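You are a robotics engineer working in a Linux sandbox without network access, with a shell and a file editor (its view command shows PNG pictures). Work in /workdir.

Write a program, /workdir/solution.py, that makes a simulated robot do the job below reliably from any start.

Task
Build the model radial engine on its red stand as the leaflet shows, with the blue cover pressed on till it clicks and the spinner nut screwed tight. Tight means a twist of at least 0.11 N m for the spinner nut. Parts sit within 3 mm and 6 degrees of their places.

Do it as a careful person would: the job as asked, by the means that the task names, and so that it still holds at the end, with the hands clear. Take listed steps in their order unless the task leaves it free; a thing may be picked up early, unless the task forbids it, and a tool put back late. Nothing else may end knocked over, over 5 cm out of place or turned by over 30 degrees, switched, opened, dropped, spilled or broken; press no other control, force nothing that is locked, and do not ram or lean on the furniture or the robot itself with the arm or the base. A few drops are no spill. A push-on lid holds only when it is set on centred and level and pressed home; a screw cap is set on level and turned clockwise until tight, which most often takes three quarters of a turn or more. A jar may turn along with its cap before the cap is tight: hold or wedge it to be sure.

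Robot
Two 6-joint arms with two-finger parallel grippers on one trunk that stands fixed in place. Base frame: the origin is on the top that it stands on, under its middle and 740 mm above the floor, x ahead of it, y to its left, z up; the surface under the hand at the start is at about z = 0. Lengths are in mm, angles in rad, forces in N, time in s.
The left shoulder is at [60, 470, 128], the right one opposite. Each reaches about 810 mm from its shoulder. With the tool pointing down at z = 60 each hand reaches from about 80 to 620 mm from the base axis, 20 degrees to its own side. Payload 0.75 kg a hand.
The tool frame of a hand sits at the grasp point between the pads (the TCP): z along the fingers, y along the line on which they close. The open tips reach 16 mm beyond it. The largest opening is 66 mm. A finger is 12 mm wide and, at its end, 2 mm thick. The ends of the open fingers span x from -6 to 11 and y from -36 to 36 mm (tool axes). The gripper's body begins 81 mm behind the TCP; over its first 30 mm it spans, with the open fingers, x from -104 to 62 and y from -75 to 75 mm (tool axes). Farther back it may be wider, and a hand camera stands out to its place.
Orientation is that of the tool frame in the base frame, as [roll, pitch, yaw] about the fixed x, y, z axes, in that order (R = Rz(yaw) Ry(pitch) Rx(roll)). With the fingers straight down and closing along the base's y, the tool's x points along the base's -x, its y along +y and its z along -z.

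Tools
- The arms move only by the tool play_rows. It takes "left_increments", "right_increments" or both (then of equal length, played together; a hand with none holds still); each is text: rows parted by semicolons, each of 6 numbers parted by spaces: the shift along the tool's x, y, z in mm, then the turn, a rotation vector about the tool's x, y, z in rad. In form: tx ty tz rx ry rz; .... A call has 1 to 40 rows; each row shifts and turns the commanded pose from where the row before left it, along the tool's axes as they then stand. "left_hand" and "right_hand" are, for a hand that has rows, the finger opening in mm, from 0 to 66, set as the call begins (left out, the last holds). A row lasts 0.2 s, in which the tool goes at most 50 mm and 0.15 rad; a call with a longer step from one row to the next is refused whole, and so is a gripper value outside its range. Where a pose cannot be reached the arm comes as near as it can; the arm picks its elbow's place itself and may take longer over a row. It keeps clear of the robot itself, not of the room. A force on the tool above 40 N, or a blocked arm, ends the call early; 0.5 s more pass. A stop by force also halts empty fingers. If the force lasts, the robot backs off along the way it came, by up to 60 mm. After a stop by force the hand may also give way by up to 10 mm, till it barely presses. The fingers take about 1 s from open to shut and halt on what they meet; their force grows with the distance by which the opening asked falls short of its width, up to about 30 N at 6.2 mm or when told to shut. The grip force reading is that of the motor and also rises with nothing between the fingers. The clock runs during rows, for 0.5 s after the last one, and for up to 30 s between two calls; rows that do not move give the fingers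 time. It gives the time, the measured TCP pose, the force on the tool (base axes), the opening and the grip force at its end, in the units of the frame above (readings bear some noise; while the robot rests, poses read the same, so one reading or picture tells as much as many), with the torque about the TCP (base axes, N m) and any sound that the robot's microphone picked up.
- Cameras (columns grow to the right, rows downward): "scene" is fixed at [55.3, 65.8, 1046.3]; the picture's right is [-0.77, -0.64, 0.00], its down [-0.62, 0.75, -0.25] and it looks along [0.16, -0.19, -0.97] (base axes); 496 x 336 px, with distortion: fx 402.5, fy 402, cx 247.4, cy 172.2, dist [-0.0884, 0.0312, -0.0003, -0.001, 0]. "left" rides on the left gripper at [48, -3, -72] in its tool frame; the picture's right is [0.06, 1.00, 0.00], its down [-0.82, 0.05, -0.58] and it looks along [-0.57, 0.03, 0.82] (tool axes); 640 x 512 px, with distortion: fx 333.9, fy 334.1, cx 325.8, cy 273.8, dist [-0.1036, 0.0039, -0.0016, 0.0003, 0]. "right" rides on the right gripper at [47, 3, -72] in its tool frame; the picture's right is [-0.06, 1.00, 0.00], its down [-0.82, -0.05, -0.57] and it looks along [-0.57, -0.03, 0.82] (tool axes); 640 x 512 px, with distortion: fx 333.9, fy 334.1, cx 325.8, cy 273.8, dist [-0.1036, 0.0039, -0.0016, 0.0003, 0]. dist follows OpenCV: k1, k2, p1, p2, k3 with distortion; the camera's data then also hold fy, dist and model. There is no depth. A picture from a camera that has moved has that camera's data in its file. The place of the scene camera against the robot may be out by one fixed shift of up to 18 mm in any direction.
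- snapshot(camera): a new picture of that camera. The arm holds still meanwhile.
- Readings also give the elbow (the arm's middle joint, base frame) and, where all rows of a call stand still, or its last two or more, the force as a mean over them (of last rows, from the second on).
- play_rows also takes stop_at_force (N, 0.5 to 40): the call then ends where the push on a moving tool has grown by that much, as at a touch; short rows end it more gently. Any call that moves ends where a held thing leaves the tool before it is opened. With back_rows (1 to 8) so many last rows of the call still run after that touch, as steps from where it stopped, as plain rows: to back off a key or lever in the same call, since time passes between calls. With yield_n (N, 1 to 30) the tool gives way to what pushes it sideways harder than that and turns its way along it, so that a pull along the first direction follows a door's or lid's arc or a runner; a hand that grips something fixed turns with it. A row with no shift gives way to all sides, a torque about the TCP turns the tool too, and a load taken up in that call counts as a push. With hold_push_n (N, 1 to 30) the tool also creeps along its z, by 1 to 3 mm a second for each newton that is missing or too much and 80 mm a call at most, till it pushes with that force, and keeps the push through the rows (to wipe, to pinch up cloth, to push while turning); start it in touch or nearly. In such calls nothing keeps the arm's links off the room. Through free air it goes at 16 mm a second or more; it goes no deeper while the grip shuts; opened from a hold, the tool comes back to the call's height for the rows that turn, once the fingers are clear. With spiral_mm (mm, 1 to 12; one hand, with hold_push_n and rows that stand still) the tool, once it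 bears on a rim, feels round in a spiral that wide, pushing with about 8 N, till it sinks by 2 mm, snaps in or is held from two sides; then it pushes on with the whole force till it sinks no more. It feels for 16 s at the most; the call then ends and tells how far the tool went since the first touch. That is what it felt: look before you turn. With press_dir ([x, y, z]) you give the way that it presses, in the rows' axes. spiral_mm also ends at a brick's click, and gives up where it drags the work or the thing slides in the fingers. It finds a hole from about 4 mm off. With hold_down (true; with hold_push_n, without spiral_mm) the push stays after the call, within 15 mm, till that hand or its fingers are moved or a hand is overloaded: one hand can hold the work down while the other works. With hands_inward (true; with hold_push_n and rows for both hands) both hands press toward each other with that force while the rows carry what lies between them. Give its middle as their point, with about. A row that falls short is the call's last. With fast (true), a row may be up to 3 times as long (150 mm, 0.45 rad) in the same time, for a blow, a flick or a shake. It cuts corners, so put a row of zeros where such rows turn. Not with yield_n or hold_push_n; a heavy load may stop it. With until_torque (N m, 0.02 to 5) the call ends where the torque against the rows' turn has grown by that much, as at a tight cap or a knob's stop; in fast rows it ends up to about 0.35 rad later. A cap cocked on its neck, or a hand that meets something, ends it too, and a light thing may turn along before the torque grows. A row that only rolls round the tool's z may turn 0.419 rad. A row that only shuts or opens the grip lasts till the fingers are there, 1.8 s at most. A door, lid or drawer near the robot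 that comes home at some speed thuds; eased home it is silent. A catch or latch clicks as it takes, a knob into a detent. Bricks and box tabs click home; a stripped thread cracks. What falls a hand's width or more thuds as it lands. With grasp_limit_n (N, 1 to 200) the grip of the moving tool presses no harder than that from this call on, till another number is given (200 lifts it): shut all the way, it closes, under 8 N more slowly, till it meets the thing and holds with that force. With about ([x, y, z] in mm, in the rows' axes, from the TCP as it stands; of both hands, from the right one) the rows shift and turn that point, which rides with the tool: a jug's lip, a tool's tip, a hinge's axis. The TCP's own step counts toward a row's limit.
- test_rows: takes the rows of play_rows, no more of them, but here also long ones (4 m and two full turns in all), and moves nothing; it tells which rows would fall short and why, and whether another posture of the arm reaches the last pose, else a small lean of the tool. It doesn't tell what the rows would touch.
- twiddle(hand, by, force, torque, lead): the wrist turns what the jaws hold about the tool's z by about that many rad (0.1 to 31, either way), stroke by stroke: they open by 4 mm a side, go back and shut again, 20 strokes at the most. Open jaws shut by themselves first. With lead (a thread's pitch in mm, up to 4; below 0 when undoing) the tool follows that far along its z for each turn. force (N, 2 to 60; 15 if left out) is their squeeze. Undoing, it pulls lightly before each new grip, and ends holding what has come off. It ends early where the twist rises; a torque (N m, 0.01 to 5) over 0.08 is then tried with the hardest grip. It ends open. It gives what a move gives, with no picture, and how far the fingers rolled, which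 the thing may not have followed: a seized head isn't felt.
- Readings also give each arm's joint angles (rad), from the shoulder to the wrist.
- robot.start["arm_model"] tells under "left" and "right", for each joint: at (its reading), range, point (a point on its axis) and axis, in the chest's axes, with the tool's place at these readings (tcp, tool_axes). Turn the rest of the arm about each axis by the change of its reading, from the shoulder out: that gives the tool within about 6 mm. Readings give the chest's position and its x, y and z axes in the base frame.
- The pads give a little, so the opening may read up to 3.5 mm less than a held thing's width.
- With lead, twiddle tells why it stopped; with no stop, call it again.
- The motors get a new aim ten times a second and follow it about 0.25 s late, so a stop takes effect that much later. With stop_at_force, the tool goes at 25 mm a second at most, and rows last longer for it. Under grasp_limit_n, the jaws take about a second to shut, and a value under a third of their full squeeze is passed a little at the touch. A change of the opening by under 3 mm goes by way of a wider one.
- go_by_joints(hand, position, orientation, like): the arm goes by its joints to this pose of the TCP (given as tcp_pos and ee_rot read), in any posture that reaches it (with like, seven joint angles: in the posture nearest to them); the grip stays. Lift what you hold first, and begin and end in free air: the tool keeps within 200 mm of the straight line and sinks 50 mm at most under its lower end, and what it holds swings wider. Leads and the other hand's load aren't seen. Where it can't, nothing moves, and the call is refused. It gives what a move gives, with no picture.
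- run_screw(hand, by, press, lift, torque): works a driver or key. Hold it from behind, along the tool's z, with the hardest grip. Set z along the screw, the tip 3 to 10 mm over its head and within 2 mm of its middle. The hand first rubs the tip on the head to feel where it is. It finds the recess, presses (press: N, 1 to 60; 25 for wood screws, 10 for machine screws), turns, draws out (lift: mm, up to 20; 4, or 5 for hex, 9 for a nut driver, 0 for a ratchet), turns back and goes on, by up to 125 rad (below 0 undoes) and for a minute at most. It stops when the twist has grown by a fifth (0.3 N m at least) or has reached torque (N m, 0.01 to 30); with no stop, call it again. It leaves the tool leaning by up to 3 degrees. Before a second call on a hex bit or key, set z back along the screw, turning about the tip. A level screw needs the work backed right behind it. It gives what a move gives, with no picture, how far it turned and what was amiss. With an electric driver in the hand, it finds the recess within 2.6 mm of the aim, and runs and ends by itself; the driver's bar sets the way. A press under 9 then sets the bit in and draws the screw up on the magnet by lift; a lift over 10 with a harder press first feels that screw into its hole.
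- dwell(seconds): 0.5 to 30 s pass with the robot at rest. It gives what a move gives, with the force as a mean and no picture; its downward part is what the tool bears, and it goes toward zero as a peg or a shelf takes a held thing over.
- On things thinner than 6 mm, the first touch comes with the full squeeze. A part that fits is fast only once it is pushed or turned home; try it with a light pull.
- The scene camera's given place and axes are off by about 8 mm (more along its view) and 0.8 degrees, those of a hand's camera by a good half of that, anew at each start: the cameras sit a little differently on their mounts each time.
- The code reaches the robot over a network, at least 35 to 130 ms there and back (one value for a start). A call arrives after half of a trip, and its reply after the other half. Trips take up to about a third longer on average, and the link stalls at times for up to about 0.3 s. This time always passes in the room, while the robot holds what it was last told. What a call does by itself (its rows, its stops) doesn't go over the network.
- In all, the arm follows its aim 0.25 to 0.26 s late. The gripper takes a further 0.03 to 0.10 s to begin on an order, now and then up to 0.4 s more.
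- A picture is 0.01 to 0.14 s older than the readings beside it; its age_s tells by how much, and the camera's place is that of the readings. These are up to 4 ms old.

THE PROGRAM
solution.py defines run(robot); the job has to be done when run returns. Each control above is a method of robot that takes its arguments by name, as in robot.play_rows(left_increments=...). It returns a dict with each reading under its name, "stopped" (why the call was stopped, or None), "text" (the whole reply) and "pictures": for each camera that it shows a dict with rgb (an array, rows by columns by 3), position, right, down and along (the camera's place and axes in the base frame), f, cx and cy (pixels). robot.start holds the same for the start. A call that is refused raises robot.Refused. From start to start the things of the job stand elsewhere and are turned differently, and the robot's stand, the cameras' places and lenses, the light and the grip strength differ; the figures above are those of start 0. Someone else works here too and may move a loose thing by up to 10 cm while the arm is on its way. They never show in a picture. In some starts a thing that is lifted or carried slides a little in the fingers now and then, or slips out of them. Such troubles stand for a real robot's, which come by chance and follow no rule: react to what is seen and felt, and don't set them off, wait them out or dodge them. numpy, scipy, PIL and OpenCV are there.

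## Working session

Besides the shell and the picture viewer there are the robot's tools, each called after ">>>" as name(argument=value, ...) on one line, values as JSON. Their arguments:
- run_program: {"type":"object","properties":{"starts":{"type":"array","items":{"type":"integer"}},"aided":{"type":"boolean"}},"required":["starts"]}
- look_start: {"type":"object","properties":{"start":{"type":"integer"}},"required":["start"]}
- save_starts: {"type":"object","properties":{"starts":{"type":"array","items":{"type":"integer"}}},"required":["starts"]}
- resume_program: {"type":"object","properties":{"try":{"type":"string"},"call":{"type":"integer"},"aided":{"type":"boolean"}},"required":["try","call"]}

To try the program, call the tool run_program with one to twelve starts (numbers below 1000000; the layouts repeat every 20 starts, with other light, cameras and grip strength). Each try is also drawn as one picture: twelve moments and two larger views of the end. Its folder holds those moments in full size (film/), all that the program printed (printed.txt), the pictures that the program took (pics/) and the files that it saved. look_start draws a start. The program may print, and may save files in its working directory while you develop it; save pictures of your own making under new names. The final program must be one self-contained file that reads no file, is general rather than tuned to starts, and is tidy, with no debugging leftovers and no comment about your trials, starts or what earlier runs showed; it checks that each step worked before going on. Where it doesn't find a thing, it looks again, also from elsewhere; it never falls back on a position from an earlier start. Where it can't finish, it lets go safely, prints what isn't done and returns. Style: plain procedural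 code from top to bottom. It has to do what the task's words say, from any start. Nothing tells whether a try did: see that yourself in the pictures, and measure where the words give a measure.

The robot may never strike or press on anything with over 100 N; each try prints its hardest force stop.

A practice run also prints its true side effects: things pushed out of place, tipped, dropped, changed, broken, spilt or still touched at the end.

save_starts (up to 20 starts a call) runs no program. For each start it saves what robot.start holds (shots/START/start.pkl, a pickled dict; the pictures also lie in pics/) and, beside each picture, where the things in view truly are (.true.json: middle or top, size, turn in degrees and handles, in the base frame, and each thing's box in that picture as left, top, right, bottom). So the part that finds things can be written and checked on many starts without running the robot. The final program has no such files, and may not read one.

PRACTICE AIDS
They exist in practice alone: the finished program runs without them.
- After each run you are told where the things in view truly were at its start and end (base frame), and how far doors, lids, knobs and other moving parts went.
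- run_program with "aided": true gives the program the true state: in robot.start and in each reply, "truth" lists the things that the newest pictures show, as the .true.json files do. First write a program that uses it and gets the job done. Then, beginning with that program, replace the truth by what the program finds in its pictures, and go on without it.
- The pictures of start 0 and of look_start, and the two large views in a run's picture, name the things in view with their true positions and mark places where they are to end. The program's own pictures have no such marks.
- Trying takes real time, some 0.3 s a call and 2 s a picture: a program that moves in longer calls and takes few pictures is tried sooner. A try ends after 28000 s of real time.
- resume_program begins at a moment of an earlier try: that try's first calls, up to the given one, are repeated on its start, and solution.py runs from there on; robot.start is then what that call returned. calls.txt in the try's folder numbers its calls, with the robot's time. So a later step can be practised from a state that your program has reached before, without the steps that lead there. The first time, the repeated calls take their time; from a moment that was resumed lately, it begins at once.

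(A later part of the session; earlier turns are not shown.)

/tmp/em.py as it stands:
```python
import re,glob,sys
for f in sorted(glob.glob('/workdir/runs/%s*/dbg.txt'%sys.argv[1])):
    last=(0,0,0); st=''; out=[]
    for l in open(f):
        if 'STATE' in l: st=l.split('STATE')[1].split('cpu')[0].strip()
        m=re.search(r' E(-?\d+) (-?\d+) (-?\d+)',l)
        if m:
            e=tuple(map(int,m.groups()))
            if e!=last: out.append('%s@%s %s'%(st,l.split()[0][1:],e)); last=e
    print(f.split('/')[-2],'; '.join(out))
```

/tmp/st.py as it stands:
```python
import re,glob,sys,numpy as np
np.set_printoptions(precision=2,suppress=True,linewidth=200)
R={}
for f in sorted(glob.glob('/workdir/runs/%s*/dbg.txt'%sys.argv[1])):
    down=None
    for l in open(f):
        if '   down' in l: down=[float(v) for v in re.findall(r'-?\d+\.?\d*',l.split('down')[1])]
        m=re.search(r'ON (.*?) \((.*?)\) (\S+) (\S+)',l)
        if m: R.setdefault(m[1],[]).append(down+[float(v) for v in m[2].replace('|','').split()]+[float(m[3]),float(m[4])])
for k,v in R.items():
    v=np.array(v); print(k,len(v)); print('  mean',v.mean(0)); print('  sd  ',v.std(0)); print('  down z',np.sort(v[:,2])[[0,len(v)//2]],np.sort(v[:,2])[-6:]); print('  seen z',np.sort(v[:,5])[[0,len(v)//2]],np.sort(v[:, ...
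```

>>> run_program(starts=[110,111,112,113,114,115,116,117,118,119,120,125], aided=true)

```text
start 110: the program ran to its end; ended at 877 s after 555 calls; force stops 0; side effects: none; picture: runs/025_start110/film.png
truly, at the start (base frame, mm): exhaust ring middle [401.0, -146.0, 23.0], turned -90.0 degrees; finned cylinder middle [422.0, 354.0, 18.0], turned 57.0 degrees; finned cylinder middle [345.0, 370.0, 14.0], turned 55.0 degrees; finned cylinder middle [144.0, 207.0, 14.0], turned -77.0 degrees; finned cylinder middle [224.0, 381.0, 14.0], turned -58.0 degrees; finned cylinder middle [473.0, 272.0, 25.0], turned -81.0 degrees; finned cylinder middle [174.0, 286.0, 14.0], turned -89.0 degrees; finned cylinder middle [291.0, 194.0, 25.0], turned -166.0 degrees; ignition ring middle [289.0, -182.0, 23.0], turned -90.0 degrees; gear housing middle [402.0, -252.0, 9.0], turned 52.0 degrees; wooden propeller middle [231.0, 98.0, 24.0], turned -90.0 degrees; hub spacer middle [223.0, -78.0, 22.0], turned -90.0 degrees; blue cover middle [129.0, -135.0, 10.0], turned 77.0 degrees; spinner nut middle [223.0, -134.0, 30.0], turned -90.0 degrees; crankcase middle [373.0, 50.0, 73.0], turned -90.0 degrees; engine project board middle [335.0, 50.0, 13.0], turned -90.0 degrees
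truly, at the end (base frame, mm): exhaust ring middle [373.0, 50.0, 38.0], turned 102.0 degrees; finned cylinder middle [427.0, 50.0, 59.0], turned 0.0 degrees; finned cylinder middle [361.0, -2.0, 59.0], turned -103.0 degrees; finned cylinder middle [407.0, 92.0, 59.0], turned 51.0 degrees; finned cylinder middle [361.0, 102.0, 59.0], turned 103.0 degrees; finned cylinder middle [406.0, 8.0, 59.0], turned -51.0 degrees; finned cylinder middle [325.0, 27.0, 59.0], turned -154.0 degrees; finned cylinder middle [325.0, 73.0, 59.0], turned 154.0 degrees; ignition ring middle [373.0, 50.0, 78.0], turned 65.0 degrees; gear housing middle [373.0, 50.0, 96.0], turned 177.0 degrees; wooden propeller middle [373.0, 50.0, 113.0], turned -90.0 degrees; hub spacer middle [373.0, 50.0, 123.0], turned -146.0 degrees; blue cover middle [373.0, 50.0, 77.0], turned 165.0 degrees; spinner nut middle [390.0, -186.0, 21.0], turned 74.0 degrees; red tape gun middle [369.0, -506.0, 29.0], turned 10.0 degrees; address label middle [360.0, -690.0, 75.0], turned -90.0 degrees
Trying again: the spinner nut slipped out of the fingers
Trying again: no hand can take the spinner nut as it lies
Trying again: no hand can take the spinner nut as it lies
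Trying again: no hand can take the spinner nut as it lies
Trying again: no hand can take the spinner nut as it lies
Trying again: no hand can take the spinner nut as it lies
Trying again: no hand can take the spinner nut as it lies
Not done: no hand can take the spinner nut as it lies

start 111: the program ran to its end; ended at 1109 s after 688 calls; force stops 0; side effects: none; picture: runs/025_start111/film.png
truly, at the start (base frame, mm): exhaust ring middle [401.0, -146.0, 23.0], turned -90.0 degrees; finned cylinder middle [424.0, 354.0, 18.0], turned 124.0 degrees; finned cylinder middle [196.0, 361.0, 14.0], turned -153.0 degrees; finned cylinder middle [278.0, 363.0, 14.0], turned 25.0 degrees; finned cylinder middle [463.0, 178.0, 25.0], turned 100.0 degrees; finned cylinder middle [516.0, 305.0, 14.0], turned -152.0 degrees; finned cylinder middle [269.0, 191.0, 25.0], turned 53.0 degrees; finned cylinder middle [248.0, 111.0, 25.0], turned 115.0 degrees; ignition ring middle [289.0, -182.0, 23.0], turned -90.0 degrees; gear housing middle [255.0, -250.0, 9.0], turned -87.0 degrees; wooden propeller middle [140.0, 76.0, 6.0], turned -76.0 degrees; hub spacer middle [223.0, -78.0, 22.0], turned -90.0 degrees; blue cover middle [248.0, 4.0, 21.0], turned 171.0 degrees; spinner nut middle [223.0, -134.0, 30.0], turned -90.0 degrees; crankcase middle [373.0, 50.0, 73.0], turned -90.0 degrees; engine project board middle [335.0, 50.0, 13.0], turned -90.0 degrees
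truly, at the end (base frame, mm): exhaust ring middle [373.0, 51.0, 38.0], turned -58.0 degrees; finned cylinder middle [406.0, 8.0, 59.0], turned -52.0 degrees; finned cylinder middle [427.0, 50.0, 59.0], turned 0.0 degrees; finned cylinder middle [362.0, 103.0, 59.0], turned 103.0 degrees; finned cylinder middle [407.0, 92.0, 59.0], turned 51.0 degrees; finned cylinder middle [325.0, 27.0, 59.0], turned -154.0 degrees; finned cylinder middle [361.0, -2.0, 59.0], turned -103.0 degrees; finned cylinder middle [325.0, 74.0, 59.0], turned 154.0 degrees; ignition ring middle [373.0, 50.0, 78.0], turned 71.0 degrees; gear housing middle [373.0, 50.0, 96.0], turned 48.0 degrees; wooden propeller middle [373.0, 51.0, 113.0], turned 90.0 degrees; hub spacer middle [373.0, 50.0, 123.0], turned -3.0 degrees; blue cover middle [373.0, 51.0, 77.0], turned -124.0 degrees; spinner nut middle [373.0, 51.0, 139.0], turned -167.0 degrees; red tape gun middle [369.0, -506.0, 29.0], turned 10.0 degrees; address label middle [360.0, -690.0, 75.0], turned -90.0 degrees
Trying again: the fingers did not get round the finned cylinder
Trying again: the fingers did not get round the finned cylinder

start 112: the program ran to its end; ended at 1093 s after 699 calls; force stops 0; side effects: none; picture: runs/025_start112/film.png
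truly, at the start (base frame, mm): exhaust ring middle [401.0, -196.0, 23.0], turned -90.0 degrees; finned cylinder middle [437.0, 237.0, 25.0], turned -90.0 degrees; finned cylinder middle [279.0, 208.0, 25.0], turned 162.0 degrees; finned cylinder middle [204.0, 139.0, 25.0], turned 31.0 degrees; finned cylinder middle [432.0, 125.0, 25.0], turned 97.0 degrees; finned cylinder middle [203.0, 277.0, 25.0], turned -70.0 degrees; finned cylinder middle [153.0, 70.0, 12.0], turned 61.0 degrees; finned cylinder middle [351.0, 152.0, 25.0], turned 130.0 degrees; ignition ring middle [289.0, -232.0, 23.0], turned -90.0 degrees; gear housing middle [340.0, -297.0, 9.0], turned 130.0 degrees; wooden propeller middle [427.0, 319.0, 6.0], turned -5.0 degrees; hub spacer middle [223.0, -128.0, 22.0], turned -90.0 degrees; blue cover middle [154.0, -273.0, 10.0], turned -69.0 degrees; spinner nut middle [223.0, -184.0, 30.0], turned -90.0 degrees; crankcase middle [373.0, 0.0, 73.0], turned -90.0 degrees; engine project board middle [335.0, 0.0, 13.0], turned -90.0 degrees
truly, at the end (base frame, mm): exhaust ring middle [373.0, -1.0, 38.0], turned 42.0 degrees; finned cylinder middle [361.0, -53.0, 59.0], turned -103.0 degrees; finned cylinder middle [362.0, 52.0, 59.0], turned 102.0 degrees; finned cylinder middle [406.0, -43.0, 59.0], turned -52.0 degrees; finned cylinder middle [407.0, 41.0, 59.0], turned 51.0 degrees; finned cylinder middle [427.0, -1.0, 59.0], turned 0.0 degrees; finned cylinder middle [325.0, -23.0, 59.0], turned -155.0 degrees; finned cylinder middle [325.0, 23.0, 59.0], turned 154.0 degrees; ignition ring middle [373.0, -1.0, 78.0], turned 51.0 degrees; gear housing middle [373.0, -1.0, 96.0], turned -110.0 degrees; wooden propeller middle [373.0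, -1.0, 113.0], turned 90.0 degrees; hub spacer middle [373.0, -1.0, 123.0], turned 99.0 degrees; blue cover middle [373.0, -1.0, 77.0], turned 49.0 degrees; spinner nut middle [373.0, -1.0, 139.0], turned 54.0 degrees; red tape gun middle [369.0, -556.0, 29.0], turned 10.0 degrees; address label middle [360.0, -740.0, 75.0], turned -90.0 degrees
truly, parts that move: brown carton left top flap turns from 90 (shut) to 0 (open) degrees: 0 at the start, 0 to 0 on the way, 0 at the end
Trying again: the finned cylinder is not where it was

start 113: the program ran to its end; ended at 1004 s after 670 calls; force stops 0; side effects: none; picture: runs/025_start113/film.png
truly, at the start (base frame, mm): exhaust ring middle [401.0, -246.0, 23.0], turned -90.0 degrees; finned cylinder middle [326.0, 166.0, 25.0], turned -174.0 degrees; finned cylinder middle [157.0, 51.0, 14.0], turned -49.0 degrees; finned cylinder middle [169.0, 126.0, 14.0], turned -10.0 degrees; finned cylinder middle [359.0, 278.0, 14.0], turned 34.0 degrees; finned cylinder middle [237.0, 245.0, 20.0], turned 129.0 degrees; finned cylinder middle [486.0, 250.0, 14.0], turned -178.0 degrees; finned cylinder middle [240.0, 51.0, 25.0], turned 123.0 degrees; ignition ring middle [289.0, -282.0, 23.0], turned -90.0 degrees; gear housing middle [231.0, -109.0, 20.0], turned 113.0 degrees; wooden propeller middle [165.0, -183.0, 6.0], turned 97.0 degrees; hub spacer middle [223.0, -178.0, 22.0], turned -90.0 degrees; blue cover middle [371.0, 96.0, 23.0], turned -76.0 degrees; spinner nut middle [223.0, -234.0, 30.0], turned -90.0 degrees; crankcase middle [373.0, -50.0, 73.0], turned -90.0 degrees; engine project board middle [335.0, -50.0, 13.0], turned -90.0 degrees
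truly, at the end (base frame, mm): exhaust ring middle [373.0, -50.0, 38.0], turned 51.0 degrees; finned cylinder middle [407.0, -8.0, 59.0], turned 51.0 degrees; finned cylinder middle [427.0, -50.0, 59.0], turned 0.0 degrees; finned cylinder middle [361.0, -102.0, 59.0], turned -103.0 degrees; finned cylinder middle [325.0, -27.0, 59.0], turned 154.0 degrees; finned cylinder middle [325.0, -73.0, 59.0], turned -154.0 degrees; finned cylinder middle [362.0, 2.0, 59.0], turned 103.0 degrees; finned cylinder middle [407.0, -92.0, 59.0], turned -52.0 degrees; ignition ring middle [374.0, -50.0, 78.0], turned -117.0 degrees; gear housing middle [373.0, -50.0, 96.0], turned 106.0 degrees; wooden propeller middle [373.0, -50.0, 113.0], turned 90.0 degrees; hub spacer middle [373.0, -50.0, 123.0], turned 86.0 degrees; blue cover middle [373.0, -50.0, 77.0], turned 97.0 degrees; spinner nut middle [373.0, -50.0, 139.0], turned 33.0 degrees; red tape gun middle [369.0, -606.0, 29.0], turned 10.0 degrees; address label middle [360.0, -790.0, 75.0], turned -90.0 degrees

start 114: the program ran to its end; ended at 1057 s after 658 calls; force stops 0; side effects: none; picture: runs/025_start114/film.png
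truly, at the start (base frame, mm): exhaust ring middle [351.0, -246.0, 23.0], turned -90.0 degrees; finned cylinder middle [272.0, 179.0, 25.0], turned 120.0 degrees; finned cylinder middle [413.0, 129.0, 25.0], turned 112.0 degrees; finned cylinder middle [451.0, 216.0, 14.0], turned 92.0 degrees; finned cylinder middle [118.0, 150.0, 14.0], turned 113.0 degrees; finned cylinder middle [396.0, 275.0, 14.0], turned 97.0 degrees; finned cylinder middle [290.0, 269.0, 14.0], turned 11.0 degrees; finned cylinder middle [398.0, 65.0, 25.0], turned -172.0 degrees; ignition ring middle [239.0, -282.0, 23.0], turned -90.0 degrees; gear housing middle [122.0, -244.0, 9.0], turned 54.0 degrees; wooden propeller middle [181.0, -2.0, 24.0], turned -90.0 degrees; hub spacer middle [173.0, -178.0, 22.0], turned -90.0 degrees; blue cover middle [287.0, -374.0, 10.0], turned -119.0 degrees; spinner nut middle [173.0, -234.0, 30.0], turned -90.0 degrees; crankcase middle [323.0, -50.0, 73.0], turned -90.0 degrees; engine project board middle [285.0, -50.0, 13.0], turned -90.0 degrees
truly, at the end (base frame, mm): exhaust ring middle [323.0, -50.0, 38.0], turned 41.0 degrees; finned cylinder middle [275.0, -27.0, 59.0], turned 154.0 degrees; finned cylinder middle [357.0, -92.0, 59.0], turned -52.0 degrees; finned cylinder middle [311.0, -102.0, 59.0], turned -103.0 degrees; finned cylinder middle [275.0, -73.0, 59.0], turned -155.0 degrees; finned cylinder middle [312.0, 2.0, 59.0], turned 102.0 degrees; finned cylinder middle [377.0, -51.0, 59.0], turned 0.0 degrees; finned cylinder middle [357.0, -9.0, 59.0], turned 51.0 degrees; ignition ring middle [323.0, -51.0, 78.0], turned -102.0 degrees; gear housing middle [323.0, -50.0, 96.0], turned -33.0 degrees; wooden propeller middle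 [324.0, -50.0, 113.0], turned -91.0 degrees; hub spacer middle [323.0, -50.0, 123.0], turned -142.0 degrees; spinner nut middle [323.0, -50.0, 139.0], turned -92.0 degrees; red tape gun middle [319.0, -606.0, 29.0], turned 10.0 degrees; address label middle [310.0, -790.0, 75.0], turned -90.0 degrees; crankcase middle [323.0, -50.0, 73.0], turned -90.0 degrees
Trying again: the finned cylinder is not where it was
Trying again: no free way for the right hand

start 115: the program ran to its end; ended at 1086 s after 686 calls; force stops 0; side effects: none; picture: runs/025_start115/film.png
truly, at the start (base frame, mm): exhaust ring middle [401.0, -146.0, 23.0], turned -90.0 degrees; finned cylinder middle [237.0, 346.0, 18.0], turned 61.0 degrees; finned cylinder middle [487.0, 353.0, 14.0], turned -156.0 degrees; finned cylinder middle [171.0, 79.0, 14.0], turned -64.0 degrees; finned cylinder middle [358.0, 369.0, 14.0], turned -161.0 degrees; finned cylinder middle [329.0, 155.0, 25.0], turned 156.0 degrees; finned cylinder middle [171.0, 165.0, 14.0], turned -109.0 degrees; finned cylinder middle [193.0, 347.0, 20.0], turned 112.0 degrees; ignition ring middle [289.0, -182.0, 23.0], turned -90.0 degrees; gear housing middle [186.0, -247.0, 9.0], turned -4.0 degrees; wooden propeller middle [231.0, 98.0, 24.0], turned -90.0 degrees; hub spacer middle [223.0, -78.0, 22.0], turned -90.0 degrees; blue cover middle [293.0, -86.0, 28.0], turned -90.0 degrees; spinner nut middle [223.0, -134.0, 30.0], turned -90.0 degrees; crankcase middle [373.0, 50.0, 73.0], turned -90.0 degrees; engine project board middle [335.0, 50.0, 13.0], turned -90.0 degrees
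truly, at the end (base frame, mm): exhaust ring middle [373.0, 50.0, 38.0], turned -51.0 degrees; finned cylinder middle [325.0, 27.0, 59.0], turned -155.0 degrees; finned cylinder middle [361.0, 102.0, 59.0], turned 103.0 degrees; finned cylinder middle [406.0, 8.0, 59.0], turned -52.0 degrees; finned cylinder middle [426.0, 50.0, 59.0], turned 0.0 degrees; finned cylinder middle [406.0, 92.0, 59.0], turned 51.0 degrees; finned cylinder middle [361.0, -2.0, 59.0], turned -103.0 degrees; finned cylinder middle [325.0, 73.0, 59.0], turned 154.0 degrees; ignition ring middle [373.0, 50.0, 78.0], turned 142.0 degrees; gear housing middle [373.0, 50.0, 96.0], turned -156.0 degrees; wooden propeller middle [373.0, 50.0, 113.0], turned 90.0 degrees; hub spacer middle [373.0, 51.0, 123.0], turned -24.0 degrees; blue cover middle [373.0, 50.0, 77.0], turned -66.0 degrees; spinner nut middle [373.0, 50.0, 139.0], turned -69.0 degrees; red tape gun middle [369.0, -506.0, 29.0], turned 10.0 degrees; address label middle [360.0, -690.0, 75.0], turned -90.0 degrees

start 116: the program ran to its end; ended at 1112 s after 718 calls; force stops 0; side effects: none; picture: runs/025_start116/film.png
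truly, at the start (base frame, mm): exhaust ring middle [401.0, -246.0, 23.0], turned -90.0 degrees; finned cylinder middle [386.0, 263.0, 14.0], turned -34.0 degrees; finned cylinder middle [405.0, 126.0, 27.0], turned -145.0 degrees; finned cylinder middle [242.0, 194.0, 25.0], turned -2.0 degrees; finned cylinder middle [155.0, 127.0, 12.0], turned 33.0 degrees; finned cylinder middle [240.0, 259.0, 14.0], turned 27.0 degrees; finned cylinder middle [472.0, 257.0, 14.0], turned -20.0 degrees; finned cylinder middle [159.0, 7.0, 14.0], turned 107.0 degrees; ignition ring middle [289.0, -282.0, 23.0], turned -90.0 degrees; gear housing middle [155.0, -206.0, 9.0], turned 68.0 degrees; wooden propeller middle [231.0, -2.0, 24.0], turned -90.0 degrees; hub spacer middle [223.0, -178.0, 22.0], turned -90.0 degrees; blue cover middle [293.0, -186.0, 28.0], turned -90.0 degrees; spinner nut middle [223.0, -234.0, 30.0], turned -90.0 degrees; crankcase middle [373.0, -50.0, 73.0], turned -90.0 degrees; engine project board middle [335.0, -50.0, 13.0], turned -90.0 degrees
truly, at the end (base frame, mm): exhaust ring middle [373.0, -50.0, 38.0], turned 39.0 degrees; finned cylinder middle [406.0, -92.0, 59.0], turned -52.0 degrees; finned cylinder middle [407.0, -9.0, 59.0], turned 51.0 degrees; finned cylinder middle [361.0, -102.0, 59.0], turned -103.0 degrees; finned cylinder middle [325.0, -73.0, 59.0], turned -155.0 degrees; finned cylinder middle [325.0, -27.0, 59.0], turned 154.0 degrees; finned cylinder middle [361.0, 2.0, 59.0], turned 102.0 degrees; finned cylinder middle [427.0, -50.0, 59.0], turned 0.0 degrees; ignition ring middle [373.0, -50.0, 78.0], turned -73.0 degrees; gear housing middle [373.0, -50.0, 96.0], turned 0.0 degrees; wooden propeller middle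 [373.0, -50.0, 113.0], turned -90.0 degrees; hub spacer middle [373.0, -50.0, 123.0], turned 97.0 degrees; blue cover middle [373.0, -50.0, 77.0], turned -91.0 degrees; spinner nut middle [373.0, -50.0, 139.0], turned -160.0 degrees; red tape gun middle [369.0, -606.0, 29.0], turned 10.0 degrees; address label middle [360.0, -790.0, 75.0], turned -90.0 degrees

start 117: the program ran to its end; ended at 1088 s after 760 calls; force stops 0; side effects: none; picture: runs/025_start117/film.png
truly, at the start (base frame, mm): exhaust ring middle [401.0, -246.0, 23.0], turned -90.0 degrees; finned cylinder middle [357.0, 283.0, 14.0], turned -107.0 degrees; finned cylinder middle [472.0, 271.0, 14.0], turned -25.0 degrees; finned cylinder middle [342.0, 206.0, 25.0], turned -4.0 degrees; finned cylinder middle [157.0, 211.0, 14.0], turned -33.0 degrees; finned cylinder middle [365.0, 90.0, 25.0], turned 59.0 degrees; finned cylinder middle [416.0, 199.0, 25.0], turned 141.0 degrees; finned cylinder middle [299.0, 102.0, 25.0], turned -90.0 degrees; ignition ring middle [289.0, -282.0, 23.0], turned -90.0 degrees; gear housing middle [133.0, -298.0, 9.0], turned 15.0 degrees; wooden propeller middle [231.0, -2.0, 24.0], turned -90.0 degrees; hub spacer middle [223.0, -178.0, 22.0], turned -90.0 degrees; blue cover middle [322.0, -360.0, 16.0], turned 96.0 degrees; spinner nut middle [223.0, -234.0, 30.0], turned -90.0 degrees; crankcase middle [373.0, -50.0, 73.0], turned -90.0 degrees; engine project board middle [335.0, -50.0, 13.0], turned -90.0 degrees
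truly, at the end (base frame, mm): exhaust ring middle [373.0, -43.0, 38.0], turned -62.0 degrees; finned cylinder middle [407.0, -1.0, 59.0], turned 51.0 degrees; finned cylinder middle [361.0, -95.0, 59.0], turned -103.0 degrees; finned cylinder middle [325.0, -19.0, 59.0], turned 154.0 degrees; finned cylinder middle [361.0, 9.0, 59.0], turned 103.0 degrees; finned cylinder middle [427.0, -42.0, 59.0], turned 0.0 degrees; finned cylinder middle [325.0, -66.0, 59.0], turned -154.0 degrees; finned cylinder middle [406.0, -85.0, 59.0], turned -51.0 degrees; ignition ring middle [373.0, -43.0, 78.0], turned -75.0 degrees; gear housing middle [373.0, -43.0, 96.0], turned 2.0 degrees; wooden propeller middle [373.0, -43.0, 113.0], turned 90.0 degrees; hub spacer middle [373.0, -43.0, 123.0], turned -94.0 degrees; blue cover middle [373.0, -43.0, 77.0], turned 59.0 degrees; spinner nut middle [373.0, -43.0, 139.0], turned 127.0 degrees; red tape gun middle [369.0, -606.0, 29.0], turned 10.0 degrees; address label middle [360.0, -790.0, 75.0], turned -90.0 degrees
Trying again: the finned cylinder has shifted
Trying again: the finned cylinder has shifted
Trying again: the finned cylinder has shifted
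Trying again: the finned cylinder has shifted
Trying again: the blue cover is not where it was
Trying again: the ignition ring has shifted
Trying again: the wooden propeller has shifted
Trying again: the hub spacer has shifted
Trying again: the spinner nut has shifted

start 118: the program ran to its end; ended at 1031 s after 657 calls; force stops 1, the hardest at 43 N; side effects: none; picture: runs/025_start118/film.png
truly, at the start (base frame, mm): exhaust ring middle [351.0, -196.0, 23.0], turned -90.0 degrees; finned cylinder middle [473.0, 274.0, 14.0], turned -115.0 degrees; finned cylinder middle [281.0, 239.0, 25.0], turned -55.0 degrees; finned cylinder middle [181.0, 315.0, 12.0], turned -31.0 degrees; finned cylinder middle [111.0, -19.0, 14.0], turned -99.0 degrees; finned cylinder middle [406.0, 127.0, 25.0], turned -148.0 degrees; finned cylinder middle [370.0, 303.0, 18.0], turned 122.0 degrees; finned cylinder middle [192.0, 132.0, 25.0], turned -82.0 degrees; ignition ring middle [239.0, -232.0, 23.0], turned -90.0 degrees; gear housing middle [91.0, -103.0, 9.0], turned -60.0 degrees; wooden propeller middle [98.0, 169.0, 6.0], turned -88.0 degrees; hub spacer middle [173.0, -128.0, 22.0], turned -90.0 degrees; blue cover middle [159.0, -274.0, 23.0], turned -52.0 degrees; spinner nut middle [173.0, -184.0, 30.0], turned -90.0 degrees; crankcase middle [323.0, 0.0, 73.0], turned -90.0 degrees; engine project board middle [285.0, 0.0, 13.0], turned -90.0 degrees
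truly, at the end (base frame, mm): exhaust ring middle [323.0, 0.0, 38.0], turned 56.0 degrees; finned cylinder middle [311.0, -52.0, 59.0], turned -103.0 degrees; finned cylinder middle [357.0, 42.0, 59.0], turned 51.0 degrees; finned cylinder middle [275.0, -23.0, 59.0], turned -155.0 degrees; finned cylinder middle [275.0, 24.0, 59.0], turned 154.0 degrees; finned cylinder middle [377.0, 0.0, 59.0], turned 0.0 degrees; finned cylinder middle [311.0, 53.0, 59.0], turned 103.0 degrees; finned cylinder middle [356.0, -42.0, 59.0], turned -52.0 degrees; ignition ring middle [323.0, 1.0, 78.0], turned -50.0 degrees; gear housing middle [323.0, 0.0, 96.0], turned 17.0 degrees; wooden propeller middle [323.0, 0.0, 113.0], turned 90.0 degrees; hub spacer middle [323.0, 0.0, 123.0], turned 62.0 degrees; blue cover middle [323.0, 0.0, 77.0], turned 162.0 degrees; spinner nut middle [323.0, 0.0, 139.0], turned 132.0 degrees; red tape gun middle [319.0, -556.0, 29.0], turned 10.0 degrees; address label middle [310.0, -740.0, 75.0], turned -90.0 degrees
Trying again: the fingers did not close on the exhaust ring

start 119: the program ran to its end; ended at 752 s after 457 calls; force stops 0; side effects: none; picture: runs/025_start119/film.png
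truly, at the start (base frame, mm): exhaust ring middle [401.0, -146.0, 23.0], turned -90.0 degrees; finned cylinder middle [462.0, 254.0, 25.0], turned 88.0 degrees; finned cylinder middle [269.0, 372.0, 14.0], turned -33.0 degrees; finned cylinder middle [273.0, 275.0, 25.0], turned -149.0 degrees; finned cylinder middle [367.0, 180.0, 25.0], turned 133.0 degrees; finned cylinder middle [144.0, 200.0, 14.0], turned 161.0 degrees; finned cylinder middle [474.0, 358.0, 14.0], turned -57.0 degrees; finned cylinder middle [260.0, 184.0, 25.0], turned -47.0 degrees; ignition ring middle [289.0, -182.0, 23.0], turned -90.0 degrees; gear housing middle [143.0, -144.0, 9.0], turned -71.0 degrees; wooden propeller middle [302.0, -244.0, 6.0], turned -1.0 degrees; hub spacer middle [223.0, -78.0, 22.0], turned -90.0 degrees; blue cover middle [166.0, 26.0, 16.0], turned 20.0 degrees; spinner nut middle [223.0, -134.0, 30.0], turned -90.0 degrees; crankcase middle [373.0, 50.0, 73.0], turned -90.0 degrees; engine project board middle [335.0, 50.0, 13.0], turned -90.0 degrees
truly, at the end (base frame, mm): exhaust ring middle [373.0, 50.0, 38.0], turned -77.0 degrees; finned cylinder middle [325.0, 73.0, 59.0], turned 154.0 degrees; finned cylinder middle [361.0, 102.0, 59.0], turned 103.0 degrees; finned cylinder middle [427.0, 50.0, 59.0], turned 0.0 degrees; finned cylinder middle [325.0, 27.0, 59.0], turned -154.0 degrees; finned cylinder middle [361.0, -2.0, 59.0], turned -103.0 degrees; finned cylinder middle [407.0, 8.0, 59.0], turned -51.0 degrees; finned cylinder middle [407.0, 92.0, 59.0], turned 51.0 degrees; ignition ring middle [373.0, 50.0, 78.0], turned 139.0 degrees; gear housing middle [373.0, 50.0, 96.0], turned 132.0 degrees; wooden propeller middle [302.0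, -244.0, 6.0], turned -1.0 degrees; hub spacer middle [223.0, -78.0, 22.0], turned -90.0 degrees; blue cover middle [373.0, 50.0, 77.0], turned 175.0 degrees; spinner nut middle [223.0, -134.0, 30.0], turned -90.0 degrees; red tape gun middle [369.0, -506.0, 29.0], turned 10.0 degrees; address label middle [360.0, -690.0, 75.0], turned -90.0 degrees
truly, parts that move: brown carton left top flap turns from 90 (shut) to 0 (open) degrees: 0 at the start, 0 to 0 on the way, 0 at the end
Trying again: no hand can take the wooden propeller as it lies
Trying again: no hand can take the wooden propeller as it lies
Trying again: no hand can take the wooden propeller as it lies
Trying again: no hand can take the wooden propeller as it lies
Trying again: no hand can take the wooden propeller as it lies
Trying again: no hand can take the wooden propeller as it lies
Trying again: no hand can take the wooden propeller as it lies
Not done: no hand can take the wooden propeller as it lies

start 120: the program ran to its end; ended at 1052 s after 670 calls; force stops 0; side effects: none; picture: runs/025_start120/film.png
truly, at the start (base frame, mm): exhaust ring middle [401.0, -246.0, 23.0], turned -90.0 degrees; finned cylinder middle [384.0, 72.0, 25.0], turned 124.0 degrees; finned cylinder middle [424.0, 163.0, 25.0], turned -12.0 degrees; finned cylinder middle [346.0, 150.0, 25.0], turned 77.0 degrees; finned cylinder middle [173.0, 22.0, 14.0], turned -78.0 degrees; finned cylinder middle [456.0, 100.0, 25.0], turned 46.0 degrees; finned cylinder middle [299.0, 50.0, 25.0], turned -177.0 degrees; finned cylinder middle [166.0, -124.0, 12.0], turned -90.0 degrees; ignition ring middle [289.0, -282.0, 23.0], turned -90.0 degrees; gear housing middle [194.0,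 -344.0, 15.0], turned 57.0 degrees; wooden propeller middle [185.0, 220.0, 12.0], turned -87.0 degrees; hub spacer middle [223.0, -178.0, 22.0], turned -90.0 degrees; blue cover middle [293.0, -186.0, 28.0], turned -90.0 degrees; spinner nut middle [223.0, -234.0, 30.0], turned -90.0 degrees; crankcase middle [373.0, -50.0, 73.0], turned -90.0 degrees; engine project board middle [335.0, -50.0, 13.0], turned -90.0 degrees
truly, at the end (base frame, mm): exhaust ring middle [375.0, -45.0, 38.0], turned -63.0 degrees; finned cylinder middle [363.0, 7.0, 59.0], turned 103.0 degrees; finned cylinder middle [363.0, -97.0, 59.0], turned -103.0 degrees; finned cylinder middle [408.0, -3.0, 59.0], turned 52.0 degrees; finned cylinder middle [409.0, -86.0, 59.0], turned -51.0 degrees; finned cylinder middle [326.0, -22.0, 59.0], turned 155.0 degrees; finned cylinder middle [428.0, -44.0, 59.0], turned 0.0 degrees; finned cylinder middle [327.0, -68.0, 59.0], turned -154.0 degrees; ignition ring middle [375.0, -44.0, 78.0], turned 28.0 degrees; gear housing middle [375.0, -45.0, 96.0], turned -60.0 degrees; wooden propeller middle [375.0, -45.0, 113.0], turned 90.0 degrees; hub spacer middle [375.0, -45.0, 123.0], turned -168.0 degrees; blue cover middle [375.0, -45.0, 77.0], turned 163.0 degrees; spinner nut middle [375.0, -45.0, 139.0], turned -36.0 degrees; red tape gun middle [369.0, -606.0, 29.0], turned 10.0 degrees; address label middle [360.0, -790.0, 75.0], turned -90.0 degrees
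Trying again: the finned cylinder has shifted
Trying again: the gear housing is not where it was

start 125: the program ran to its end; ended at 1116 s after 723 calls; force stops 0; side effects: none; picture: runs/025_start125/film.png
truly, at the start (base frame, mm): exhaust ring middle [351.0, -196.0, 23.0], turned -90.0 degrees; finned cylinder middle [462.0, 261.0, 14.0], turned 161.0 degrees; finned cylinder middle [126.0, 264.0, 14.0], turned -105.0 degrees; finned cylinder middle [359.0, 328.0, 14.0], turned 97.0 degrees; finned cylinder middle [221.0, 313.0, 12.0], turned 177.0 degrees; finned cylinder middle [358.0, 189.0, 25.0], turned 45.0 degrees; finned cylinder middle [119.0, 154.0, 14.0], turned 116.0 degrees; finned cylinder middle [280.0, 182.0, 25.0], turned 77.0 degrees; ignition ring middle [239.0, -232.0, 23.0], turned -90.0 degrees; gear housing middle [116.0, -300.0, 9.0], turned 66.0 degrees; wooden propeller middle [181.0, 48.0, 24.0], turned -90.0 degrees; hub spacer middle [173.0, -128.0, 22.0], turned -90.0 degrees; blue cover middle [108.0, -155.0, 10.0], turned 98.0 degrees; spinner nut middle [173.0, -184.0, 30.0], turned -90.0 degrees; crankcase middle [323.0, 0.0, 73.0], turned -90.0 degrees; engine project board middle [285.0, 0.0, 13.0], turned -90.0 degrees
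truly, at the end (base frame, mm): exhaust ring middle [323.0, 0.0, 38.0], turned 50.0 degrees; finned cylinder middle [275.0, -24.0, 59.0], turned -154.0 degrees; finned cylinder middle [311.0, -53.0, 59.0], turned -103.0 degrees; finned cylinder middle [357.0, -42.0, 59.0], turned -52.0 degrees; finned cylinder middle [275.0, 23.0, 59.0], turned 154.0 degrees; finned cylinder middle [377.0, -1.0, 59.0], turned 0.0 degrees; finned cylinder middle [311.0, 52.0, 59.0], turned 103.0 degrees; finned cylinder middle [357.0, 41.0, 59.0], turned 51.0 degrees; ignition ring middle [323.0, 0.0, 80.0], turned -80.0 degrees; gear housing middle [323.0, -1.0, 98.0], turned 126.0 degrees; wooden propeller middle [323.0, 0.0, 113.0], turned 90.0 degrees; hub spacer middle [323.0, 0.0, 123.0], turned 91.0 degrees; blue cover middle [323.0, 0.0, 78.0], turned 39.0 degrees; spinner nut middle [323.0, -1.0, 139.0], turned -23.0 degrees; red tape gun middle [319.0, -556.0, 29.0], turned 10.0 degrees; address label middle [310.0, -740.0, 75.0], turned -90.0 degrees
Trying again: the finned cylinder is not where it was
```

```bash
cd /workdir; python3 /tmp/em.py 025; python3 /tmp/st.py 025 | grep -v "sd "; for s in 110 111 112 113 114 115 116 117 118 119 120 125; do echo == $s; grep -E "TROUBLE|GIVEN|END|REFUSED|SLID|STUCK|reply" runs/025_start$s/dbg.txt | grep -v -E "heard': 'snap|stops so far': '1, the hardest at 43 N'}$" | cut -c1-150 | head -14; done
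```

```text
025_start110 
025_start111 ignition 0@429 (0, 1, 0); wrench@634 (0, 0, 0); straighten@686 (0, 1, 0)
025_start112 wrench@642 (0, -1, 0)
025_start113 
025_start114 
025_start115 
025_start116 
025_start117 exhaust 0@57 (0, 6, 0); cylinder 0@106 (0, 7, 0)
025_start118 
025_start119 
025_start120 exhaust 0@61 (1, 5, 0); housing 0@444 (2, 5, 0)
025_start125 wrench@673 (0, -1, 0)
exhaust ring 12
  mean [ 0.49  0.32 -0.65  0.17  0.43 -1.12  0.12  0.15  1.72  0.66  0.79]
  down z [-1.77 -0.53] [-0.53 -0.52 -0.38 -0.07  0.3   1.24]
  seen z [-2. -1.] [-1.  -0.9 -0.9 -0.9 -0.8 -0.7] min match 0.58 0.71
finned cylinder 84
  mean [ 0.1  -0.04  1.41 -0.16 -0.04  0.04 -0.24  2.91 -0.05  0.64  0.9 ]
  down z [-0.3   1.39] [2.33 2.44 2.61 2.64 2.66 3.16]
  seen z [-1.5 -0.1] [1.5 1.5 1.6 1.6 1.7 1.8] min match 0.57 0.79
blue cover 12
  mean [-0.14  0.05  0.14  0.31 -0.09  0.47 -0.07 -0.05  0.43  0.6   0.88]
  down z [-0.73  0.19] [0.19 0.28 0.44 0.51 0.63 1.23]
  seen z [-0.3  0.5] [0.5 0.6 0.7 0.7 0.7 1.5] min match 0.51 0.81
ignition ring 12
  mean [ 0.12  0.22  0.37 -0.02 -0.09 -0.23 -0.22 -0.63  0.3   0.77  0.71]
  down z [-0.96  0.27] [0.27 0.54 0.64 0.66 1.34 2.66]
  seen z [-1.4 -0.2] [-0.2  0.1  0.1  0.2  0.6  0.8] min match 0.7 0.59
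gear housing 12
  mean [ 0.01  0.    1.21 -0.4   0.08  0.98  0.05  0.86  0.08  0.71  0.86]
  down z [-0.41  1.25] [1.25 1.36 1.61 1.63 2.22 2.33]
  seen z [-0.5  1. ] [1.  1.3 1.5 1.7 1.9 2.8] min match 0.62 0.79
wooden propeller 11
  mean [ 0.05  0.09  0.27  0.11 -0.1   0.45  0.79 -0.13  0.05  0.6   0.82]
  down z [-0.42  0.14] [0.14 0.25 0.41 0.53 0.59 1.28]
  seen z [-0.2  0.3] [0.3 0.5 0.6 0.6 1.3 1.6] min match 0.56 0.77
hub spacer 11
  mean [-0.01 -0.11  0.16  0.05  0.08  0.64  0.16  0.04  0.49  0.66  0.79]
  down z [-0.71  0.  ] [0.   0.09 0.23 0.39 0.88 1.82]
  seen z [0.  0.6] [0.6 0.6 0.8 0.8 1.2 1.6] min match 0.59 0.69
spinner nut 11
  mean [ 0.14 -0.1   0.25 -0.06  0.17 -1.17  0.28 -0.55  0.05  0.66  0.84]
  down z [-0.21  0.03] [0.03 0.28 0.39 0.77 0.92 0.92]
  seen z [-12.5  -0.2] [-0.2 -0.1 -0.1  0.1  0.5  0.7] min match 0.39 0.19
== 110
[53   86]    in hand SLID (-2.1 -0.4 -0.6 | 0.3 0.1 1.1) 0.69 0.79 [0.25 0.61] w 8.4 T:+0 +0 +1 z56 y-93 t1 E0 0 0
[259  396]    in hand SLID (-0.4 0.2 0.3 | -1.9 -0.2 -0.1) 0.50 0.76 [0.39 0.44] w 22.1 T:+1 -0 -0 z49 y-90 t1
[292  454]    in hand SLID (1.0 0.0 1.6 | 0.5 2.5 -0.1) 0.59 0.65 [0.41 0.47 0.49] w 30.7 T:-0 -0 -1 z153 y166 t2 E0 0 0
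[450  709]    reply play_rows stopped in row 13 (left hand): the held thing left the tool; the commanded pose is now the measured one {'stopped in row
[450  709] TROUBLE the spinner nut slipped out of the fingers
[505  799] TROUBLE no hand can take the spinner nut as it lies
[511  807] TROUBLE no hand can take the spinner nut as it lies
[517  814] TROUBLE no hand can take the spinner nut as it lies
[526  827] TROUBLE no hand can take the spinner nut as it lies
[535  843] TROUBLE no hand can take the spinner nut as it lies
[544  856] TROUBLE no hand can take the spinner nut as it lies
[553  870] TROUBLE no hand can take the spinner nut as it lies
[553  870] GIVEN UP no hand can take the spinner nut as it lies
[555  876] END cpu 81
== 111
[244  394] TROUBLE the fingers did not get round the finned cylinder
[254  412] TROUBLE the fingers did not get round the finned cylinder
[420  692]    STUCK [0.04 0.22 4.37]
[688 1109] END cpu 85
== 112
[64  102]    in hand SLID (-1.8 -0.5 -0.7 | 0.3 -0.2 1.0) 0.73 0.84 [0.47 0.67] w 8.6 T:+1 +1 +1 z59 y-92 t0 E0 0 0
[150  240] TROUBLE the finned cylinder is not where it was
[318  521]    in hand SLID (0.8 0.3 0.3 | -2.5 7.8 -0.7) 0.57 0.81 [0.47 0.51] w 56.2 T:+0 -0 +0 z46 y62 t90 E0 0 0
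[327  544]    reply play_rows None {'left hand out of reach, approached as far as the arm can': "row 7 (row 7: the arm would meet the robot's body; sh
[699 1093] END cpu 84
== 113
[71  127]    in hand SLID (0.0 0.0 -2.0 | -1.5 1.1 -0.4) 0.62 0.77 [0.37 0.55] w 9.4 T:-1 +0 +0 z38 y52 t1 E0 0 0
[122  211]    in hand SLID (0.3 0.3 0.5 | -4.2 2.9 -1.1) 0.53 0.88 [0.41 0.5 ] w 21.7 T:-0 +0 -0 z88 y51 t5 E0 0 0
[156  266]    in hand SLID (-0.1 -0.3 0.8 | 6.0 1.1 1.4) 0.61 0.93 [0.49 0.59] w 22.0 T:-0 -0 -1 z83 y-52 t7 E0 0 0
[273  442]    in hand SLID (-0.5 0.2 0.4 | -5.2 0.2 -1.6) 0.54 0.82 [0.42 0.48] w 22.0 T:-1 +0 -0 z87 y153 t4 E0 0 0
[518  796]    in hand SLID (-0.0 0.1 6.9 | -0.3 -0.0 0.0) 0.54 0.97 [0.18 0.53 0.53] w 24.8 T:+1 +0 -1 z58 y-81 t1 E0 0 0
[670 1004] END cpu 77
== 114
[138  243] TROUBLE the finned cylinder is not where it was
[146  262] TROUBLE no free way for the right hand
[658 1057] END cpu 87
== 115
[241  407]    in hand SLID (-0.2 0.1 0.2 | 2.1 0.1 0.2) 0.58 0.85 [0.42 0.54] w 22.0 T:-0 -0 -0 z56 y112 t17
[244  416]    in hand SLID (0.1 0.1 0.5 | -12.0 -0.1 -1.6) 0.62 0.86 [0.37 0.58] w 21.7 T:+0 -1 -0 z58 y-60 t12 E0 0 0
[686 1086] END cpu 82
== 116
[59  123]    in hand SLID (3.1 -0.5 0.4 | 0.3 0.4 -2.5) 0.75 0.88 [0.34 0.7 ] w 8.5 T:-0 +1 +0 z55 y-87 t0 E0 0 0
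[89  179]    in hand SLID (-1.2 0.1 -2.5 | -0.5 0.1 -0.2) 0.56 0.72 [0.36 0.48] w 21.9 T:+0 +0 +0 z50 y107 t1 E0 0 0
[200  370]    in hand SLID (1.0 0.5 -0.5 | 9.6 4.0 0.6) 0.50 0.88 [0.29 0.47] w 21.6 T:-0 +1 -1 z88 y103 t12 E0 0 0
[210  381]    STUCK [ 1.02 -0.15  3.58]
[335  608]    in hand SLID (-0.8 0.0 1.1 | -9.6 -0.9 -2.6) 0.53 0.84 [0.32 0.48] w 21.6 T:-0 -0 +0 z86 y-154 t14 E0 0 0
[718 1112] END cpu 86
== 117
[57   97]    in hand SLID (5.2 0.4 -0.3 | -0.4 0.5 1.7) 0.75 0.88 [0.2 0.7] w 9.0 T:+1 -4 +1 z57 y-93 t0 E0 6 0
[78  132] TROUBLE the finned cylinder has shifted
[95  156]    in hand SLID (-0.4 -0.0 1.2 | 8.3 -0.3 -2.9) 0.66 0.75 [0.38 0.57] w 21.8 T:+1 -3 -1 z85 y1 t9 E0 6 0
[104  167]    STUCK [-0.46  0.62  3.84]
[108  171]    STUCK [-0.47  0.17  3.3 ]
[141  220]    in hand SLID (-0.2 0.2 1.0 | -5.3 3.6 0.3) 0.57 0.87 [0.48 0.53] w 21.8 T:+0 -3 -0 z72 y52 t3 E0 7 0
[142  223]    STUCK [-0.48  0.45  4.1 ]
[155  244] TROUBLE the finned cylinder has shifted
[168  264]    in hand SLID (-1.3 -0.4 2.1 | -8.8 5.1 -2.3) 0.52 0.91 [0.33 0.5 ] w 21.8 T:+0 -3 -0 z82 y-51 t12 E0 7 0
[177  273]    in hand SLID (0.3 0.5 2.1 | -3.8 29.1 -1.7) 0.51 0.89 [0.21 0.48] w 21.8 T:+0 -3 -1 z69 y-54 t29 E0 7 0
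[293  430]    in hand SLID (-1.0 -0.2 0.8 | 3.2 8.4 1.4) 0.59 0.88 [0.41 0.55] w 22.1 T:+1 -4 -0 z68 y-103 t7 E0 7 0
[294  433]    STUCK [0.62 0.78 7.61]
[296  434]    in hand SLID (0.0 -0.1 -0.6 | 2.3 3.4 0.6) 0.55 0.85 [0.4  0.51] w 21.8 T:-0 -4 -1 z63 y-102 t10 E0 7 0
[307  452] TROUBLE the finned cylinder has shifted
== 118
[54  100]    reply play_rows stopped in row 1 (right hand): the force on the tool passed its limit at 43 N (the readings are from after the stop); the
[54  100] TROUBLE the fingers did not close on the exhaust ring
[168  277]    in hand SLID (-0.5 -0.3 -0.9 | 2.7 0.7 1.2) 0.56 0.88 [0.47 0.53] w 22.2 T:+0 -0 -0 z60 y-82 t0 E0 0 0
[257  414]    in hand SLID (0.5 0.2 5.2 | 0.1 15.2 0.1) 0.53 0.68 [0.25 0.43] w 21.8 T:+0 -1 -1 z45 y-101 t14 E0 0 0
[308  503]    in hand SLID (1.1 0.2 -2.3 | 0.0 0.5 -0.1) 0.53 0.69 [0.38 0.44] w 56.2 T:+1 +0 +0 z60 y-26 t5 E0 0 0
[657 1031] END cpu 81
== 119
[280  464]    in hand SLID (0.4 -0.1 -0.4 | 2.0 0.5 1.8) 0.52 0.85 [0.43 0.48] w 22.1 T:-0 -0 -0 z74 y-155 t2 E0 0 0
[392  650] TROUBLE no hand can take the wooden propeller as it lies
[401  667] TROUBLE no hand can take the wooden propeller as it lies
[410  682] TROUBLE no hand can take the wooden propeller as it lies
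[419  695] TROUBLE no hand can take the wooden propeller as it lies
[428  709] TROUBLE no hand can take the wooden propeller as it lies
[437  723] TROUBLE no hand can take the wooden propeller as it lies
[446  735] TROUBLE no hand can take the wooden propeller as it lies
[455  747] TROUBLE no hand can take the wooden propeller as it lies
[455  747] GIVEN UP no hand can take the wooden propeller as it lies
[457  752] END cpu 70
== 120
[61  106]    in hand SLID (7.2 0.4 -0.7 | -0.6 0.5 2.2) 0.74 0.86 [0.12 0.69] w 9.0 T:+1 -1 -1 z57 y-93 t0 E1 5 0
[254  412] TROUBLE the finned cylinder has shifted
[295  491]    in hand SLID (0.1 0.0 -0.8 | -4.3 2.5 -1.6) 0.58 0.82 [0.48 0.52] w 55.8 T:+3 +3 -0 z47 y-90 t90 E1 5 0
[400  664] TROUBLE the gear housing is not where it was
[670 1052] END cpu 87
== 125
[72  132]    in hand SLID (-1.6 0.3 -2.7 | -1.6 -0.4 0.8) 0.55 0.77 [0.34 0.48] w 9.2 T:-1 -0 -1 z39 y50 t0 E0 0 0
[118  201]    in hand SLID (-0.9 -0.0 -0.2 | -0.7 0.3 0.4) 0.59 0.87 [0.47 0.55] w 22.1 T:+0 -0 -0 z61 y76 t0 E0 0 0
[172  282] TROUBLE the finned cylinder is not where it was
[276  453]    in hand SLID (0.9 0.2 -2.2 | -0.6 7.4 0.1) 0.60 0.74 [0.48 0.52] w 55.6 T:-0 -1 -0 z58 y-56 t4 E0 0 0
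[327  538]    in hand SLID (-0.0 -0.2 -1.5 | 2.1 0.4 1.4) 0.62 0.79 [0.5  0.55] w 55.9 T:-2 -0 -1 z48 y161 t0
[353  587]    in hand SLID (-0.1 -0.0 -0.1 | 10.0 1.9 1.6) 0.55 0.77 [0.31 0.48] w 21.9 T:-1 +0 -0 z86 y-155 t9 E0 0 0
[406  663]    reply play_rows None {'heard': 'pop'}
[723 1116] END cpu 88
```

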